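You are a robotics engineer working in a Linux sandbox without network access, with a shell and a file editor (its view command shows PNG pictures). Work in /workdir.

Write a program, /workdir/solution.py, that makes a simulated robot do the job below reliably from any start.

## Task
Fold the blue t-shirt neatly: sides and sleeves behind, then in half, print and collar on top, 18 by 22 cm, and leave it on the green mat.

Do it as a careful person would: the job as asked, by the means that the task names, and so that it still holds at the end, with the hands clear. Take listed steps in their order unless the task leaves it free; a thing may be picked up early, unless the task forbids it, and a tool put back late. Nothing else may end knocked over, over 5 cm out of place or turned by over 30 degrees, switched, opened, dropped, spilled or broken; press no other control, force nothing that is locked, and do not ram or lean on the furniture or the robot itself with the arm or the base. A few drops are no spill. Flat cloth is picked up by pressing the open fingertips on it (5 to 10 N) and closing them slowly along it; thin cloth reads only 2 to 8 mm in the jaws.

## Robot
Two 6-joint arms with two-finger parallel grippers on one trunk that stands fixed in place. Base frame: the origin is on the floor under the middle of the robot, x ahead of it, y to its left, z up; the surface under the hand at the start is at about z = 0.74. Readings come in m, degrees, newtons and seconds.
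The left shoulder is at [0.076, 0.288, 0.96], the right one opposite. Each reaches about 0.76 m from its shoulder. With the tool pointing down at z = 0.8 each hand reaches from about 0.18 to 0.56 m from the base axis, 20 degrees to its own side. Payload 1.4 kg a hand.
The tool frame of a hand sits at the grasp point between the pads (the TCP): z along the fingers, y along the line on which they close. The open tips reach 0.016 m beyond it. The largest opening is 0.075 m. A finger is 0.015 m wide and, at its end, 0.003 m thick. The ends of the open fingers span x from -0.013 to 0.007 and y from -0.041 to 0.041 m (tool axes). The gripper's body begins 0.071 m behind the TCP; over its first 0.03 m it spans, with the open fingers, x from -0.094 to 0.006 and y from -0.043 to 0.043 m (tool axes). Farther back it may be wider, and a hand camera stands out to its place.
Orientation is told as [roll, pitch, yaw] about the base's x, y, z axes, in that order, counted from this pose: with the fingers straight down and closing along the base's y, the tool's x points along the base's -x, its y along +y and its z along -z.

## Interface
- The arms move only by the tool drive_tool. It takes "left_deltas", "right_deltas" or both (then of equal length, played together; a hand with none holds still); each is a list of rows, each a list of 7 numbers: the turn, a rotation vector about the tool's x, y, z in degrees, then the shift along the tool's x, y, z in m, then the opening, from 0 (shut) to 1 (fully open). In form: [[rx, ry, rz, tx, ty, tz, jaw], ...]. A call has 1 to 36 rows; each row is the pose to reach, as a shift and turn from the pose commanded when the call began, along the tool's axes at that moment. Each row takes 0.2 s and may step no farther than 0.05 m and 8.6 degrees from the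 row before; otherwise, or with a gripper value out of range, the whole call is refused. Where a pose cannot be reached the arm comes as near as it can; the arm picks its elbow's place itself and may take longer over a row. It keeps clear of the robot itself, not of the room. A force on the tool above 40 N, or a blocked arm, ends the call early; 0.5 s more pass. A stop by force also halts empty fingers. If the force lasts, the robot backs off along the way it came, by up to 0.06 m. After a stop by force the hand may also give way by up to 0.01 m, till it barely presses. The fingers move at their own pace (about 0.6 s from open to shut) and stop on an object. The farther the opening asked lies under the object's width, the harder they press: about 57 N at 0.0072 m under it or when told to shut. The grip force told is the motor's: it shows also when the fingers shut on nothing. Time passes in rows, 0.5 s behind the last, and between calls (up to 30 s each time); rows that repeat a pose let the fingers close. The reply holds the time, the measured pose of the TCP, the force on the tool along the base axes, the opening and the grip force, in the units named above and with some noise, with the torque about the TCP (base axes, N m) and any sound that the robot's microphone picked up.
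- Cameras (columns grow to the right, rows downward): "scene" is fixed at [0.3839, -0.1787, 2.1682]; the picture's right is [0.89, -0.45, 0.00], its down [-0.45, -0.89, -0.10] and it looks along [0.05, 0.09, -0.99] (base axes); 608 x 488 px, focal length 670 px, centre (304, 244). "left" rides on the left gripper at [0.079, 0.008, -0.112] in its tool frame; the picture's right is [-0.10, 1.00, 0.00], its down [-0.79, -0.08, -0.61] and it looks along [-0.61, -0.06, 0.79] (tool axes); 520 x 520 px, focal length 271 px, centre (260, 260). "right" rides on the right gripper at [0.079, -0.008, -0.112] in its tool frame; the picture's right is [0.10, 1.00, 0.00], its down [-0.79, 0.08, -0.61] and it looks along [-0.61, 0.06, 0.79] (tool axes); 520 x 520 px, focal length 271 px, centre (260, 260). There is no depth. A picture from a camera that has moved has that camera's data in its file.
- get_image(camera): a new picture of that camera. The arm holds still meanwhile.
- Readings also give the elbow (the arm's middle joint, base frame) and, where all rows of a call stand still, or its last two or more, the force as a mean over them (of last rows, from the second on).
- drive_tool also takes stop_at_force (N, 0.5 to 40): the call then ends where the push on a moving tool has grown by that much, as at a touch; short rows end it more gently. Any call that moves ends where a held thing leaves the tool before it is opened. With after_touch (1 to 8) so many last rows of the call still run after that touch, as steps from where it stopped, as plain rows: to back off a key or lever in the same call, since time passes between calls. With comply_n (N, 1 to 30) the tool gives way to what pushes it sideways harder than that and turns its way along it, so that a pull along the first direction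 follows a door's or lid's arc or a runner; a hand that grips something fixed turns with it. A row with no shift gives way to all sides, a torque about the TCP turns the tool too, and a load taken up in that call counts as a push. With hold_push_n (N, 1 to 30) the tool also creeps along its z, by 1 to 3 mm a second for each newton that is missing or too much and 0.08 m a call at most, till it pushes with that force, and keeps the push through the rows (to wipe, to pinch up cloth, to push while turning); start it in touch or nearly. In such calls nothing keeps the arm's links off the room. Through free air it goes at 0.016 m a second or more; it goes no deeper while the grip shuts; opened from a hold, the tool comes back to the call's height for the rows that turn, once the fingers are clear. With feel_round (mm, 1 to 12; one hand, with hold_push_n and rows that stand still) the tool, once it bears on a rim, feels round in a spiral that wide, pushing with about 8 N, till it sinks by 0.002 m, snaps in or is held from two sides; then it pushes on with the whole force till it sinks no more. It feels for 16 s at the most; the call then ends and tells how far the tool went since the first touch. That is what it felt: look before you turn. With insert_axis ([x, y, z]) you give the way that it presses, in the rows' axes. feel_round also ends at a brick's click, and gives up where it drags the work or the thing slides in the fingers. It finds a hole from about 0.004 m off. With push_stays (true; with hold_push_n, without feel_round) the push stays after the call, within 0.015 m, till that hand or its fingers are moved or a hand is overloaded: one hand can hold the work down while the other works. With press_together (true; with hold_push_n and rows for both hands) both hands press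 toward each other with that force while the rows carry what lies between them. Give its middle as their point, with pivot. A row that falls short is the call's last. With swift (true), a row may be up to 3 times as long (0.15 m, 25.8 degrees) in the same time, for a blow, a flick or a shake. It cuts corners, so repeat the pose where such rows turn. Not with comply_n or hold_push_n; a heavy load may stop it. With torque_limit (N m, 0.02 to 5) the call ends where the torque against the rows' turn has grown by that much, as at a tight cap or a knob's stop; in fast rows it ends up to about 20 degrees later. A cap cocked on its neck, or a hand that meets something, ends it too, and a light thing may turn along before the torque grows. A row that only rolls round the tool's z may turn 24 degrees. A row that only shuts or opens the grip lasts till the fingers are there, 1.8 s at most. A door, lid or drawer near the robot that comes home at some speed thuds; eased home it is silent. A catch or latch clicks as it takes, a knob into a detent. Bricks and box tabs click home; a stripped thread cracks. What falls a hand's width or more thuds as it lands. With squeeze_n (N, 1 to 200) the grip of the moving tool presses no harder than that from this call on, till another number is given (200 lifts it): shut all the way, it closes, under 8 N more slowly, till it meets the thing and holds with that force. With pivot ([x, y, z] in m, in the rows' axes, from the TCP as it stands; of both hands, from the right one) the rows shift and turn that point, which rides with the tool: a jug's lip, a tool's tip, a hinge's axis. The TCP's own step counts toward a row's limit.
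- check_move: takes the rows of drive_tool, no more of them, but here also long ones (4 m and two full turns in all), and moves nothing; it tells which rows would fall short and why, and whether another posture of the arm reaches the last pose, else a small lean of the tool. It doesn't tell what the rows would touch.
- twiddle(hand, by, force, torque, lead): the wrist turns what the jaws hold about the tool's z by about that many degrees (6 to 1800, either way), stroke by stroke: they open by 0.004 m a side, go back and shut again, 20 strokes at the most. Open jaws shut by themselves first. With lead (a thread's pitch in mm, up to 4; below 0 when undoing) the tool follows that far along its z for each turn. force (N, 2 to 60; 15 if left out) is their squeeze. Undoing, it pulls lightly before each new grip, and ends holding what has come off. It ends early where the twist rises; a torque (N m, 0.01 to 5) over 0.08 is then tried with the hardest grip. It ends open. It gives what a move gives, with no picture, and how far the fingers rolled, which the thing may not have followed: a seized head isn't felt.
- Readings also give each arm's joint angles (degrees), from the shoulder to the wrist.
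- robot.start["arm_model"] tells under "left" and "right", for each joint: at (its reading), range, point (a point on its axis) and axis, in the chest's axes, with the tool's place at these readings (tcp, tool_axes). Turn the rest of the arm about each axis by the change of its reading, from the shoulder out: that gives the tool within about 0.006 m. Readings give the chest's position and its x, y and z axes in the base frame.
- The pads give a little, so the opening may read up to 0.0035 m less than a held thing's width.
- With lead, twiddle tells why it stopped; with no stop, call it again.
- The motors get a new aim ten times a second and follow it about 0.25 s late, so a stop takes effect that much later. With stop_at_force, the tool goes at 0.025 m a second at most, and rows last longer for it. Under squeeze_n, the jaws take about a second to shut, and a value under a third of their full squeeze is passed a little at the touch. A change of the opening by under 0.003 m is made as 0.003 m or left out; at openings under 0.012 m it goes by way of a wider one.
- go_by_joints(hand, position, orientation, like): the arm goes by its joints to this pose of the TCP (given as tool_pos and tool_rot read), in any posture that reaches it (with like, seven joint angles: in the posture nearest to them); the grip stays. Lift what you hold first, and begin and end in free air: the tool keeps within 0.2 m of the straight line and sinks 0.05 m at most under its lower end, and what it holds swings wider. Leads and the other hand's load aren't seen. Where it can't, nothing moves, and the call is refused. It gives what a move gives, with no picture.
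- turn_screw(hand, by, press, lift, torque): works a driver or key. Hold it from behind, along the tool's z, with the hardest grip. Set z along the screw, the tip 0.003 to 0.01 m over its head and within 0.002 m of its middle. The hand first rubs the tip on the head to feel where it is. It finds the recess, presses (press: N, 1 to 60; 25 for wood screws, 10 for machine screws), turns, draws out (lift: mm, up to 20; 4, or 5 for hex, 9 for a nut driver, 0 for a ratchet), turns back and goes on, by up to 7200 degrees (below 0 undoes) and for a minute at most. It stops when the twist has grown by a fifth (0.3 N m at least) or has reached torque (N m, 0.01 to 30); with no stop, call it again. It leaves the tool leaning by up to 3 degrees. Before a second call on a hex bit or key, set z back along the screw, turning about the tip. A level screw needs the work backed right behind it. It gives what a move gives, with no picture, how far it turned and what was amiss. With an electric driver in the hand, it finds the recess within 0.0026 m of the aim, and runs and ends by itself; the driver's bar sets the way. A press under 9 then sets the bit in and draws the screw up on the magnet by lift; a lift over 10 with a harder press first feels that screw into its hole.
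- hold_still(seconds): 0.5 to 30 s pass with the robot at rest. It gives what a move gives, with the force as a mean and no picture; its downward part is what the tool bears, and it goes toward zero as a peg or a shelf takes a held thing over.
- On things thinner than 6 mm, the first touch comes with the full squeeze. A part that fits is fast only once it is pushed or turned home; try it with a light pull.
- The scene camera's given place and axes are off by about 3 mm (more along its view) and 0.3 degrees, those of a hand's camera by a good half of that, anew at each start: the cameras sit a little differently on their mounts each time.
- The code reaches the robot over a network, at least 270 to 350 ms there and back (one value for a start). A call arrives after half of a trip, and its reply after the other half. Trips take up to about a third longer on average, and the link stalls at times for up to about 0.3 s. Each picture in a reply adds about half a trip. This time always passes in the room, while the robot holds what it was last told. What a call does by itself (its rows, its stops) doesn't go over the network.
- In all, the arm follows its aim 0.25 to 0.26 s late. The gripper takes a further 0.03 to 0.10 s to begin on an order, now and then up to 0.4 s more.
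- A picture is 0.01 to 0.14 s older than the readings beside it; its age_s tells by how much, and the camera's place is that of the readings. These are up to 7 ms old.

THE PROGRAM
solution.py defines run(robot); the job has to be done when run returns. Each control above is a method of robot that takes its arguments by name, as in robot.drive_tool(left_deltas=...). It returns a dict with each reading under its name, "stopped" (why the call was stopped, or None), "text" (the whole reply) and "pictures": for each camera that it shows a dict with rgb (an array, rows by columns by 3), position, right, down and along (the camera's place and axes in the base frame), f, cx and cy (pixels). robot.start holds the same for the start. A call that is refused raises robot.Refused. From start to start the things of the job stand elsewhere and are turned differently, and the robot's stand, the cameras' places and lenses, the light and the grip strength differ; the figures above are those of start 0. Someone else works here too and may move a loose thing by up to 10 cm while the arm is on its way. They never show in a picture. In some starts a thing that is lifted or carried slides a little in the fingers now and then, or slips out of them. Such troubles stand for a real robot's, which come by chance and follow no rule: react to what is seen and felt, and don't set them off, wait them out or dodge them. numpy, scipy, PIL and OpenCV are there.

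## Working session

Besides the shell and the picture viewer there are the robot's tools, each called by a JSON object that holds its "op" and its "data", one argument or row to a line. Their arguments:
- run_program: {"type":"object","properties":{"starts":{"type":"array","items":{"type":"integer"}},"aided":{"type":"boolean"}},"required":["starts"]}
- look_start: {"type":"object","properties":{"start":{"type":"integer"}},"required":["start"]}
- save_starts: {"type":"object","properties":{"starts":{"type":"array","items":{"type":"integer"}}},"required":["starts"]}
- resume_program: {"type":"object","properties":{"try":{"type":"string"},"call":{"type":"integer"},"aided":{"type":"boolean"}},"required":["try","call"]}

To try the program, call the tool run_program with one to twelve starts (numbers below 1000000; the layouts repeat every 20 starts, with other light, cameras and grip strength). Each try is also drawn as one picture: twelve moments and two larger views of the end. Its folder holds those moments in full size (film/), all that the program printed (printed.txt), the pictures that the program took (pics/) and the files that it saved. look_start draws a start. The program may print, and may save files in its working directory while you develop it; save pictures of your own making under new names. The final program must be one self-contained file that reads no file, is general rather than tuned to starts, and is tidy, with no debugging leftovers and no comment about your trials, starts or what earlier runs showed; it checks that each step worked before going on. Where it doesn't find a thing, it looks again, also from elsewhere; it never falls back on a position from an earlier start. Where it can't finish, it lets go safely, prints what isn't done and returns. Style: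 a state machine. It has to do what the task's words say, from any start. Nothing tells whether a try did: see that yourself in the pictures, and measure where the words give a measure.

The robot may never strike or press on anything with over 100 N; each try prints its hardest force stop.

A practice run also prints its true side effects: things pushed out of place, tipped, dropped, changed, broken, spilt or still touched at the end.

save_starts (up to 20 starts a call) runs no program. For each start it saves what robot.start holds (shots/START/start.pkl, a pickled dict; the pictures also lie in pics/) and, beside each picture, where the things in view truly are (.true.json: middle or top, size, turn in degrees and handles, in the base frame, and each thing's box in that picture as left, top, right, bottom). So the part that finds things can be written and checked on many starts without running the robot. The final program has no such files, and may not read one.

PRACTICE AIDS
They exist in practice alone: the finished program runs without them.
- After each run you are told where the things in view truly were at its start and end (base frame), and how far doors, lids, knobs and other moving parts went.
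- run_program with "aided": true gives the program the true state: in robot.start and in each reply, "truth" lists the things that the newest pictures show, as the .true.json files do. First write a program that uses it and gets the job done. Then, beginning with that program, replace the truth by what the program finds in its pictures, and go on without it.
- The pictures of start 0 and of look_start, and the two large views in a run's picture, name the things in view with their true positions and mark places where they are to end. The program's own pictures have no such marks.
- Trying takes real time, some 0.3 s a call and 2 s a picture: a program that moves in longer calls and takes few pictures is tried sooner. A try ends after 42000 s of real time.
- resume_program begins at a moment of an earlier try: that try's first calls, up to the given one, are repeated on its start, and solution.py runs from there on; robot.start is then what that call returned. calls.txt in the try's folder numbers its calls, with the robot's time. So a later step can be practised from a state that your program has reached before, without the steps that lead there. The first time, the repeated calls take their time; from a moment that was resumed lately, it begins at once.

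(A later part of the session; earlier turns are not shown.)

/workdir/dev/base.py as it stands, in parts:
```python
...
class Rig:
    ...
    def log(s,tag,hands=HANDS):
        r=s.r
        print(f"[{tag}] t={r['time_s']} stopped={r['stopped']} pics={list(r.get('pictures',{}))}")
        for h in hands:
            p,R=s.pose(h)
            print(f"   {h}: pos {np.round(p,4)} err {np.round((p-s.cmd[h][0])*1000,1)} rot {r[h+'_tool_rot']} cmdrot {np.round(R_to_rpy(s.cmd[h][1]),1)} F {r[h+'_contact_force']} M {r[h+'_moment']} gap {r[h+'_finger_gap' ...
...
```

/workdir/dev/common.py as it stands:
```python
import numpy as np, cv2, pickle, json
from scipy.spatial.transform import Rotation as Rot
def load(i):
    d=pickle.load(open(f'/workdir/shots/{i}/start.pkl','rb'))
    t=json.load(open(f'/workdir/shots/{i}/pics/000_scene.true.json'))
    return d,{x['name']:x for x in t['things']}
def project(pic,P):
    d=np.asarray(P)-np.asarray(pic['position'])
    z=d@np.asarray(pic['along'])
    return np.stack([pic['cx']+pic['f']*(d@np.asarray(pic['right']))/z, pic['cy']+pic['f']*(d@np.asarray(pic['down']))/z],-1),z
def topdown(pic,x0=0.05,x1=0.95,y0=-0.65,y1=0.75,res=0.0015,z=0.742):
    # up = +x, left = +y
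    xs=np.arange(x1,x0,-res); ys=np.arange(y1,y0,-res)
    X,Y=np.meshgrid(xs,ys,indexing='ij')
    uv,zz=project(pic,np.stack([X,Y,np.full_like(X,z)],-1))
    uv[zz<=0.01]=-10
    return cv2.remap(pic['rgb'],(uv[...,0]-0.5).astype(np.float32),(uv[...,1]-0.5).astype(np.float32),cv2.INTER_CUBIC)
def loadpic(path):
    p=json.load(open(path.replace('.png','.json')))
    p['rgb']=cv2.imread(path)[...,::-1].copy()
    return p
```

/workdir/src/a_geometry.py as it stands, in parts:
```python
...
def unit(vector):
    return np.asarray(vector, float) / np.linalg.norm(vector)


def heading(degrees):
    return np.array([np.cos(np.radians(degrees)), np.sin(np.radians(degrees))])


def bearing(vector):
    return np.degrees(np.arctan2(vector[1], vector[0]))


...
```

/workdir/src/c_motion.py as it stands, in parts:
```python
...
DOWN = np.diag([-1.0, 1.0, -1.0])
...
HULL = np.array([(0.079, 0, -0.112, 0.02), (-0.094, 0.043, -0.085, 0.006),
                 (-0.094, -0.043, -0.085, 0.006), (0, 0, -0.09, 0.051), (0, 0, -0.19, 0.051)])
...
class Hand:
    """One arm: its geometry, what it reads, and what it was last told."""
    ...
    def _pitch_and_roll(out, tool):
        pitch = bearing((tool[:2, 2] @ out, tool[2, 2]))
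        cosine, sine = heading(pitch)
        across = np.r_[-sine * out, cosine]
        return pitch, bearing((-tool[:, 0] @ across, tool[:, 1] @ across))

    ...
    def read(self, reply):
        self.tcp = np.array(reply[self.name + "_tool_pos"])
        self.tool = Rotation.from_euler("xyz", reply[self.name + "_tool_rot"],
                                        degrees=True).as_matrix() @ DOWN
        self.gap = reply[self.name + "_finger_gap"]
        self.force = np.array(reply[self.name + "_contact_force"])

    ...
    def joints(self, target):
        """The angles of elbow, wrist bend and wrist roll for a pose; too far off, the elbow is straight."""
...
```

View /tmp/a.png

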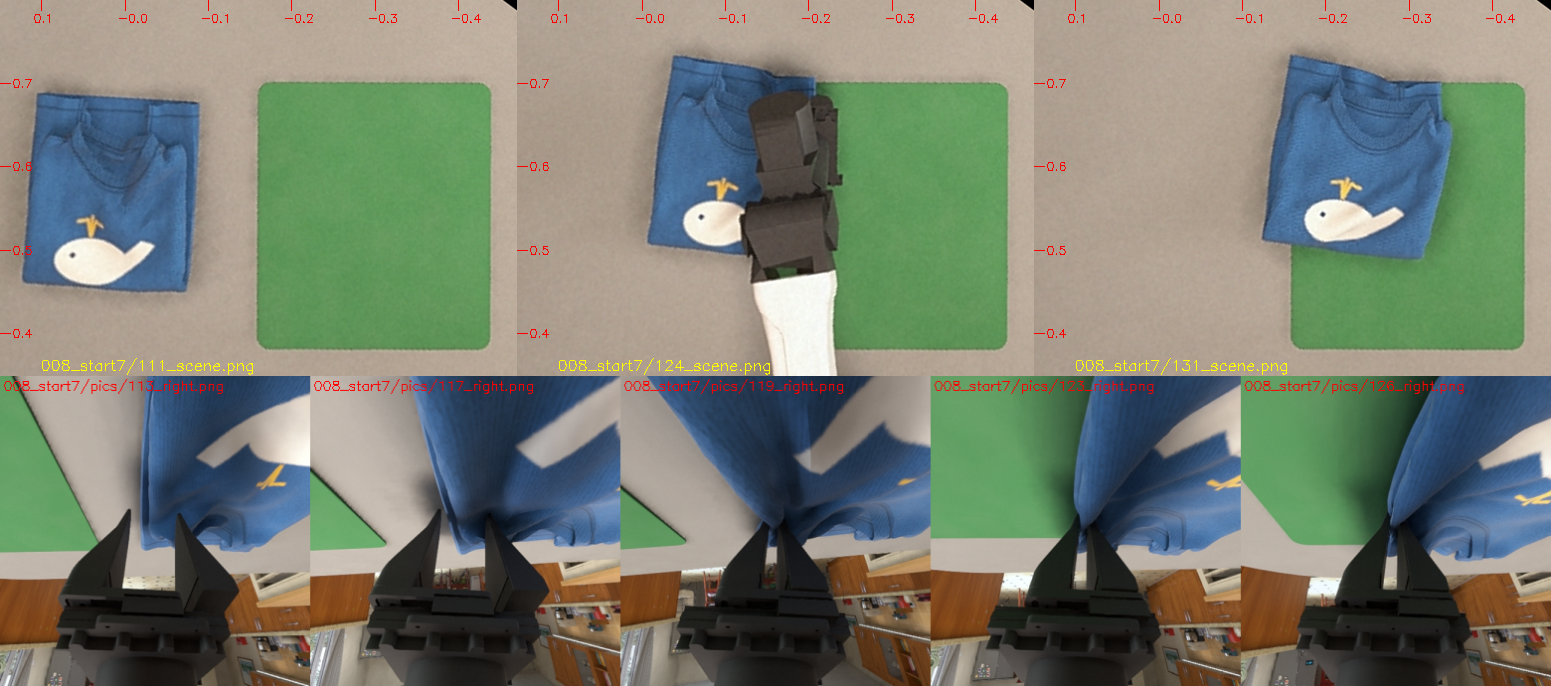

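```bash
cd /workdir; ls runs/007_start0/film runs/007_start7/film; python3 - <<'E'
import cv2,glob,numpy as np
fs=[sorted(glob.glob('runs/007_start0/film/*'))[k] for k in (10,11)]+[sorted(glob.glob('runs/007_start7/film/*'))[k] for k in (7,9)]
print(fs)
ims=[cv2.imread(f) for f in fs]; print(ims[0].shape)
h,w=ims[0].shape[:2]
ims=[cv2.resize(i[:int(h*0.75),int(w*0.1):int(w*0.8)],None,fx=1.6,fy=1.6,interpolation=cv2.INTER_CUBIC) for i in ims]
cv2.imwrite('/tmp/a.png',np.vstack([np.hstack(ims[:2]),np.hstack(ims[2:])]))
E
```

```text
runs/007_start0/film:
00_0s.png
01_22s.png
02_30s.png
03_39s.png
04_53s.png
05_59s.png
06_66s.png
07_77s.png
08_94s.png
09_101s.png
10_113s.png
11_124s.png

runs/007_start7/film:
00_0s.png
01_18s.png
02_31s.png
03_43s.png
04_59s.png
05_80s.png
06_102s.png
07_120s.png
08_137s.png
09_157s.png
10_182s.png
11_202s.png
['runs/007_start0/film/10_113s.png', 'runs/007_start0/film/11_124s.png', 'runs/007_start7/film/07_120s.png', 'runs/007_start7/film/09_157s.png']
(400, 640, 3)
```

View /tmp/a.png

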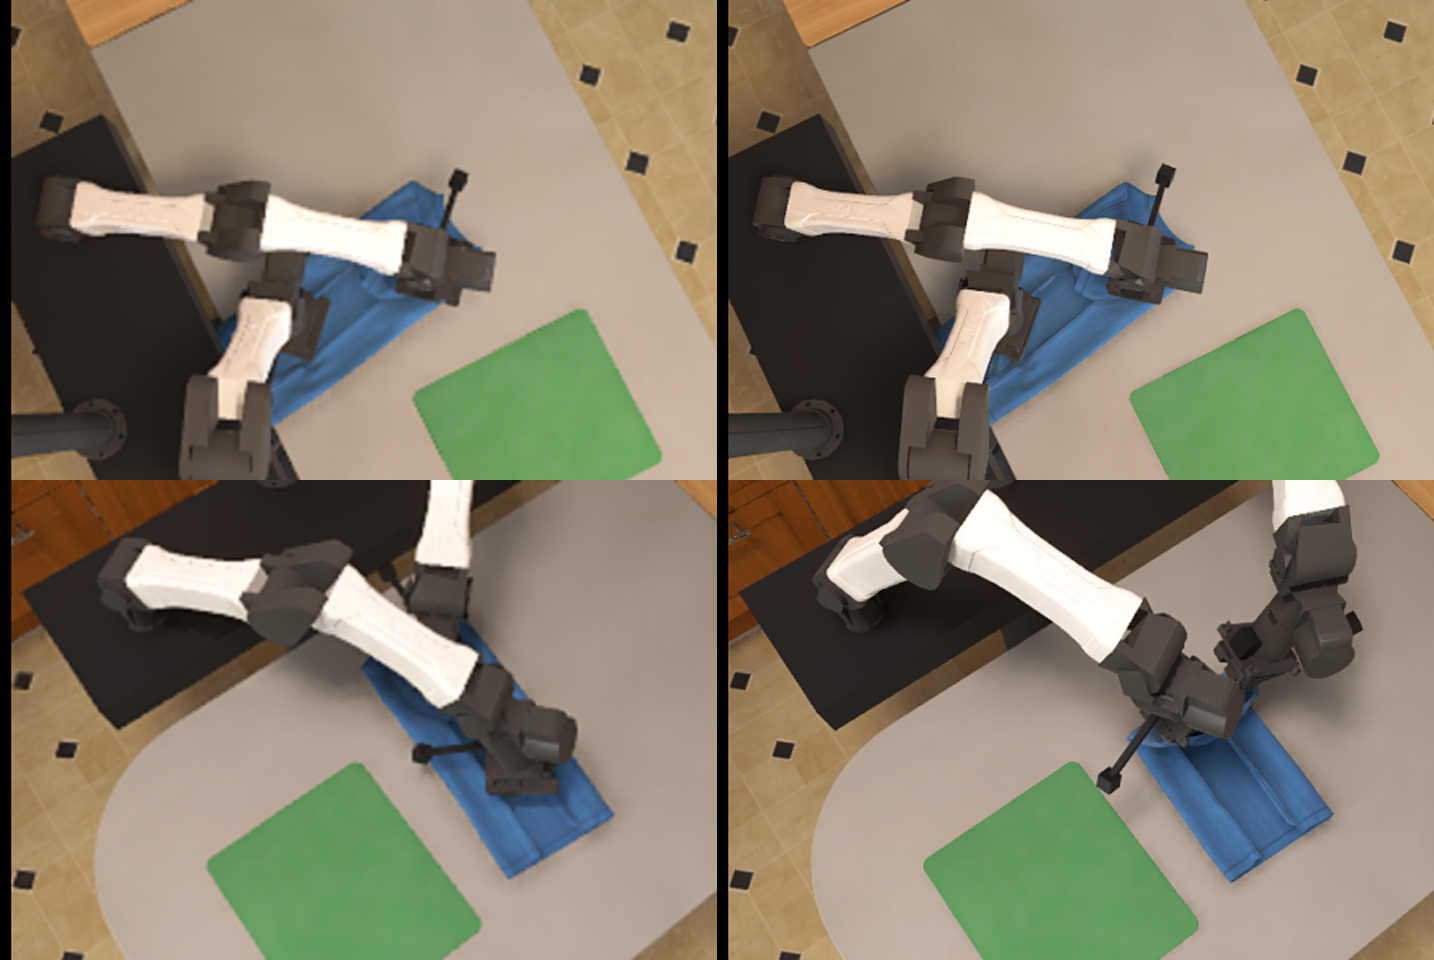

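```bash
cd /workdir; cat > dev/clr.py <<'E'
import re,glob,pickle,numpy as np
exec(open('src/a_geometry.py').read()+open('src/b_vision.py').read()+open('src/c_motion.py').read())
st=pickle.load(open('shots/7/start.pkl','rb')); H={n[0]:Hand(n,st) for n in('left','right')}
def balls(h,tcp,tool,MO=0.06):
    wrist=tcp+tool@h.wrist; outward=wrist[:2]-h.base; out=unit(outward)
    pitch,_=h._pitch_and_roll(out,tool); upper,fore,last=h.lengths
    w=np.array([np.hypot(*outward),wrist[2]]); bendp=w-last*heading(pitch+h.last_link); span=bendp-h.shoulder
    b=np.degrees(np.arccos(np.clip((span@span-upper**2-fore**2)/(2*upper*fore),-1,1)))
    elbow=h.shoulder+upper*heading(bearing(span)+bearing([upper,0]+fore*heading(b)))
    flat=np.vstack([np.linspace(elbow,bendp,7),w+MO*heading(pitch+90)])
    P=np.c_[h.base+flat[:,:1]*out,flat[:,1],np.full(len(flat),0.04)]
    return np.vstack([P,np.c_[tcp+HULL[:,:3]@tool.T,HULL[:,3]]])
rows=[]
for f in sorted(glob.glob('runs/00[67]_*/log.txt')):
    for l in open(f):
        m=re.findall(r'([lr]):(\[.*?\])(\[.*?\])',l)
        if len(m)==2:
            B=[balls(H[k],np.array(eval(p)),Rotation.from_euler('xyz',eval(r),degrees=True).as_matrix()@DOWN) for k,p,r in m]
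            d=np.linalg.norm(B[0][:,None,:3]-B[1][:,:3],axis=-1)-B[0][:,3:]-B[1][:,3]
            rows.append((d.min(),np.unravel_index(d.argmin(),d.shape),f[5:17],l.split()[0],'BLOCK' if 'other arm' in l else ''))
rows.sort(key=lambda r:r[0])
for r in rows[:60]: print(round(r[0],3),int(r[1][0]),int(r[1][1]),*r[2:])
print([ (round(r[0],3),r[2],r[3]) for r in rows if r[4]])
print(H['l'].lengths,H['l'].last_link,H['l'].wrist)
E
python3 dev/clr.py
```

```text
-0.006 1 6 007_start2/l #60 
-0.006 1 6 007_start2/l #62 BLOCK
-0.006 1 6 007_start2/l #61 
-0.006 1 6 007_start2/l #63 
-0.001 2 6 007_start4/l #50 
0.0 2 6 007_start4/l #54 
0.001 2 6 007_start4/l #53 BLOCK
0.002 2 6 007_start0/l #51 
0.003 7 12 007_start7/l #61 
0.004 2 6 007_start4/l #59 BLOCK
0.004 2 6 007_start4/l #55 BLOCK
0.005 7 12 007_start7/l #60 
0.005 2 6 007_start4/l #56 
0.006 2 6 007_start0/l #52 BLOCK
0.007 2 6 007_start0/l #53 
0.007 2 6 007_start4/l #49 
0.008 7 12 007_start7/l #59 
0.009 2 6 007_start0/l #55 
0.009 2 6 007_start0/l #54 BLOCK
0.009 2 6 007_start0/l #57 
0.009 2 6 007_start0/l #56 BLOCK
0.009 2 6 007_start0/l #58 BLOCK
0.01 7 4 007_start7/l #64 
0.01 2 6 007_start4/l #58 
0.01 2 6 007_start4/l #57 BLOCK
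0.012 2 6 007_start14/ #61 
0.012 2 6 007_start14/ #69 
0.012 2 6 007_start14/ #68 BLOCK
0.013 2 6 007_start14/ #70 BLOCK
0.013 2 6 007_start14/ #64 BLOCK
0.013 2 6 007_start14/ #65 
0.015 10 9 007_start1/l #64 
0.016 9 10 007_start7/l #78 
0.016 2 6 007_start0/l #50 
0.016 1 6 007_start6/l #56 
0.016 1 6 007_start6/l #55 BLOCK
0.017 1 6 007_start6/l #57 BLOCK
0.017 2 6 007_start14/ #67 
0.017 1 6 007_start6/l #58 
0.018 2 6 007_start14/ #66 BLOCK
0.018 1 6 007_start6/l #61 BLOCK
0.018 1 6 007_start14/ #60 
0.019 10 9 007_start1/l #63 
0.019 9 10 007_start7/l #77 
0.02 1 6 007_start6/l #60 
0.02 1 6 007_start6/l #59 BLOCK
0.022 1 6 007_start6/l #51 
0.023 2 6 007_start6/l #52 
0.023 2 7 007_start1/l #53 
0.024 1 6 007_start6/l #50 
0.027 10 9 007_start1/l #59 
0.027 10 9 007_start1/l #60 
0.03 8 7 007_start3/l #52 
0.032 8 7 007_start3/l #51 
0.033 8 7 007_start3/l #50 
0.033 9 10 007_start7/l #74 
0.037 9 10 007_start7/l #82 
0.037 8 7 007_start3/l #55 
0.038 12 7 007_start6/l #47 
0.038 9 10 007_start7/l #85 
[(np.float64(-0.006), '007_start2/l', '#62'), (np.float64(0.001), '007_start4/l', '#53'), (np.float64(0.004), '007_start4/l', '#59'), (np.float64(0.004), '007_start4/l', '#55'), (np.float64(0.006), '007_start0/l', '#52'), (np.float64(0.009), '007_start0/l', '#54'), (np.float64(0.009), '007_start0/l', '#56'), (np.float64(0.009), '007_start0/l', '#58'), (np.float64(0.01), '007_start4/l', '#57'), (np.float64(0.012), '007_start14/', '#68'), (np.float64(0.013), '007_start14/', '#70'), (np.float64(0.013), '007_start14/', '#64'), (np.float64(0.016), '007_start6/l', '#55'), (np.float64(0.017), '007_start6/l', '#57'), (np.float64(0.018), '007_start14/', '#66'), (np.float64(0.018), '007_start6/l', '#61'), (np.float64(0.02), '007_start6/l', '#59')]
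[0.26395742 0.25227893 0.07405875] 0.032853573946525216 [-4.40252150e-02 -7.04499552e-05 -1.66311670e-01]
```

```bash
cd /workdir; sed -n 3,20p runs/007_start17/log.txt | cut -c1-230; cat > /tmp/j.py <<'E'
import re,glob,pickle,numpy as np
exec(open('src/a_geometry.py').read()+open('src/b_vision.py').read()+open('src/c_motion.py').read())
st=pickle.load(open('shots/7/start.pkl','rb')); H={n[0]:Hand(n,st) for n in('left','right')}
def J(k,p,r):
    h=H[k]; h.tcp=np.array(p); h.tool=Rotation.from_euler('xyz',r,degrees=True).as_matrix()@DOWN
    return h.joints(h.measured)
print(J('r',[0.5215,0.021,0.8235],[1.5,-29.6,92.1]),J('r',[0.6012,-0.0543,0.7652],[2.2,-32.8,68.0]))
rows=[]
for f in sorted(glob.glob('runs/00[678]_*/log.txt')):
    for l in open(f):
        for k,p,r in re.findall(r'([lr]):(\[.*?\])(\[.*?\])',l):
            rows.append((*J(k,eval(p),eval(r)),f[5:17],l.split()[0],k,'REACH' if 'reach' in l else ''))
rows.sort(key=lambda r:r[0])
for r in rows[:14]: print(np.round(r[:3],1),*r[3:])
E
python3 /tmp/j.py; grep -h "seen" runs/007_*/log.txt | awk '{print $NF}' | sort -n | awk '{a[NR]=$1} END{print NR,a[1],a[2],a[3],a[5],a[10],a[20],a[int(NR/2)]}'; grep -h "seen" runs/007_*/log.txt | awk '$NF<0.7'; cat dev/fake2.py
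```

```text
SLIDE [0.489,0.442,0.743,82.141,0.,0.,0.05] [0.555,0.31,0.743,90.,0.,0.,0.05] [0.409,0.155,0.743,82.141,4.102,29.718,0.05] [0.515,0.015,0.743,90.,0.,30.,0.05]
   #1 t=4.5 rows=16 l:[0.4919,0.4394,0.7988][-2.1,-0.4,87.3] F[-4.0,-2.1,2.1] g0.05 r:[0.4113,0.1428,0.7991][0.4,-27.2,84.2] F[1.5,-0.2,2.2] g0.05 
   #2 t=6.7 rows=7 l:[0.4883,0.4389,0.7589][-1.7,0.4,87.9] F[-1.2,-0.7,3.8] g0.05 r:[0.409,0.1519,0.7584][0.7,-27.8,85.3] F[-0.8,-1.7,4.1] g0.05 
   #3 t=8.6 rows=5 l:[0.4884,0.4392,0.7581][-1.8,0.5,87.9] F[-2.0,-0.9,6.0] g0.05 r:[0.4098,0.1547,0.7578][0.5,-28.3,85.4] F[-4.8,-7.0,6.6] g0.05 
  pressed left 0.7421 dF [2.,1.2,3.9]
  pressed right 0.7457 dF [-6.3,-6.8,4.4]
   #4 t=13.5 rows=19 l:[0.5602,0.3136,0.7585][-2.9,1.0,95.4] F[-7.4,0.8,5.9] g0.05 r:[0.5243,0.0446,0.7583][-1.2,-34.2,94.2] F[-4.3,0.1,8.1] g0.0502 
  lag [-0.006,-0.007] [-0.01,-0.041]
   #5 t=15.3 rows=5 l:[0.5604,0.3099,0.7587][-3.5,1.0,95.7] F[3.7,2.8,8.1] g0.05 r:[0.5282,0.0123,0.7561][-4.3,-36.0,96.1] F[5.3,5.2,7.6] g0.05 
  lag [-0.006,-0.003] [-0.014,-0.01]
   #6 t=16.8 rows=3 l:[0.5596,0.3066,0.7594][-4.6,1.0,95.8] F[5.9,3.4,6.9] g0.05 r:[0.5233,0.0047,0.7549][-6.5,-36.6,97.4] F[5.7,4.2,8.0] g0.05 
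   #7 pic left
   #8 pic right
   #9 t=20.2 rows=7 l:[0.5555,0.3081,0.7883][0.3,1.0,95.9] F[6.1,0.8,-3.2] g0.05 r:[0.5217,0.0204,0.7719][2.7,-29.0,91.5] F[8.2,3.9,-2.9] g0.05 
   #10 pic scene [[[0.678,0.001,0.742],[0.353,-0.022,0.742],[0.244,0.32,0.742],[0.74,0.341,0.741]],[0.491,0.416,0.742],0.752,1.0]
LOOK [0.514,-0.007] 2.403 sizes [] in 0.4804 out 0.01191 inw -0.1197
PINCH [0.245,0.324,0.743,-87.597,1.998,0.084,0.029] [0.352,0.004,0.743,92.403,1.998,0.084,0.035]
   #11 t=22.3 rows=29 l:[0.5584,0.3073,0.8449][-0.3,1.0,95.7] F[10.3,2.1,-1.6] g0.05 r:[0.5215,0.021,0.8235][1.5,-29.6,92.1] F[4.3,1.4,-2.9] g0.05  right hand out of reach, approached as far as the arm can: row 2 (row 2: the arm c
[ 16.46087804  72.44547466 -58.55740765] [ 18.19906057  56.38276939 -43.50027855]
[ 16.5  72.4 -58.6] 007_start17/ #11 r REACH
[ 17.7  74.6 -54.7] 007_start6/l #39 r 
[ 17.7  61.3 -73.5] 007_start7/l #86 r 
[ 18.2  56.4 -43.5] 007_start1/l #63 r REACH
[ 18.3  62.4 -43.3] 007_start1/l #56 r 
[ 18.5  67.6 -59. ] 007_start3/l #58 l 
[ 19.4  57.3 -73.5] 007_start7/l #85 r 
[20.1 80.  89.8] 007_start3/l #32 l 
[ 20.2  56.  -43.9] 007_start1/l #60 r 
[ 20.4  56.7 -73.5] 007_start7/l #82 r 
[20.5 83.8 89.7] 007_start3/l #29 l 
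[ 21.1  80.  -53.3] 007_start14/ #22 r 
[21.3 79.2 89.7] 007_start3/l #33 l 
[ 22.3  64.1 -58.9] 007_start3/l #61 l 
82 0.3333 0.6154 0.6613 0.8189 0.9608 1 1
  seen left [0.009,0.004] 124 0.6613
  seen left [0.005,-0.004] 216 0.3333
  seen left [-0.,-0.011] 104 0.6154
"""kinematic stand-in: pictures are drawn from the job's own belief"""
import sys,pickle,json,numpy as np,os,cv2
sys.path.insert(0,'/workdir/dev')
from common import load,project
from scipy.spatial.transform import Rotation as Rot
import base
class Fake:
    class Refused(Exception): pass
    def __init__(s,i):
        d,t=load(i); s.start=d; s.r=dict(d); s.t=0; s.D=np.diag([-1.,1,-1]); s.A=base.arms(s); s.bad=0
        s.c={h:(np.array(d[h+'_tool_pos']),Rot.from_euler('xyz',d[h+'_tool_rot'],degrees=True).as_matrix()@s.D) for h in ('left','right')}
    def get_image(s,camera):
        s.t+=0.45; p=dict(s.start['pictures'][camera]); p['rgb']=p['rgb']*0+150
        return dict(pictures={camera:p})
    def drive_tool(s,**kw):
        s.r=dict(s.r)
        for h in ('left','right'):
            rows=kw.get(h+'_deltas')
            if rows is None: continue
            n=len(rows); a=np.vstack([np.zeros(7),rows]); assert len(rows)<=36
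            assert np.linalg.norm(np.diff(a[:,3:6],axis=0),axis=1).max()<=0.05
            rr=Rot.from_rotvec(a[:,:3],degrees=True); assert np.degrees((rr[:-1].inv()*rr[1:]).magnitude()).max()<=8.6
            p,R=s.c[h]
            for k in range(1,n+1):
                q=s.A[h].joints(p+R@a[k,3:6],R@rr[k].as_matrix())
                if q is None or q[3]<20 or q[4]>87 or abs(q[6])>117: print('   UNREACH',h,round(s.t),k,n,(p+R@a[k,3:6]).round(3),q if q is None else q.round())
            s.c[h]=(p+R@a[-1,3:6],R@rr[-1].as_matrix()); m=s.c[h][0].copy(); m[2]=max(m[2],0.741+0.016*abs(s.c[h][1][2,2]))
            s.r[h+'_tool_pos']=m.round(4).tolist(); s.r[h+'_tool_rot']=Rot.from_matrix(s.c[h][1]@s.D).as_euler('xyz',degrees=True).round(1).tolist()
            s.r[h+'_finger_gap']=max(0.002,round(a[-1,6]*0.075,4))
        s.t+=0.2*n+0.85; s.r['time_s']=round(s.t,1)
        return s.r
if __name__=='__main__':
    os.chdir('/tmp'); ns={}; exec(open('/workdir/solution.py').read(),ns)
    J=ns['Job']
    def look(s,outline_of=None,spread=(),park=True):
        if park: s.arms.park()
        return np.zeros(len(spread))
    def package(s):
        s.arms.park(); s.shirt=ns['Frame']((0.36 if s.P['way']=='far' else 0.55,0.03),s.shirt.angle); s.outline=ns['rectangle'](0.18,0.22)
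    J.look=look; J.package=package
    for i in sys.argv[1:]:
        print('=====',i); f=Fake(int(i)); ns['run'](f); print('T',round(f.t))
```

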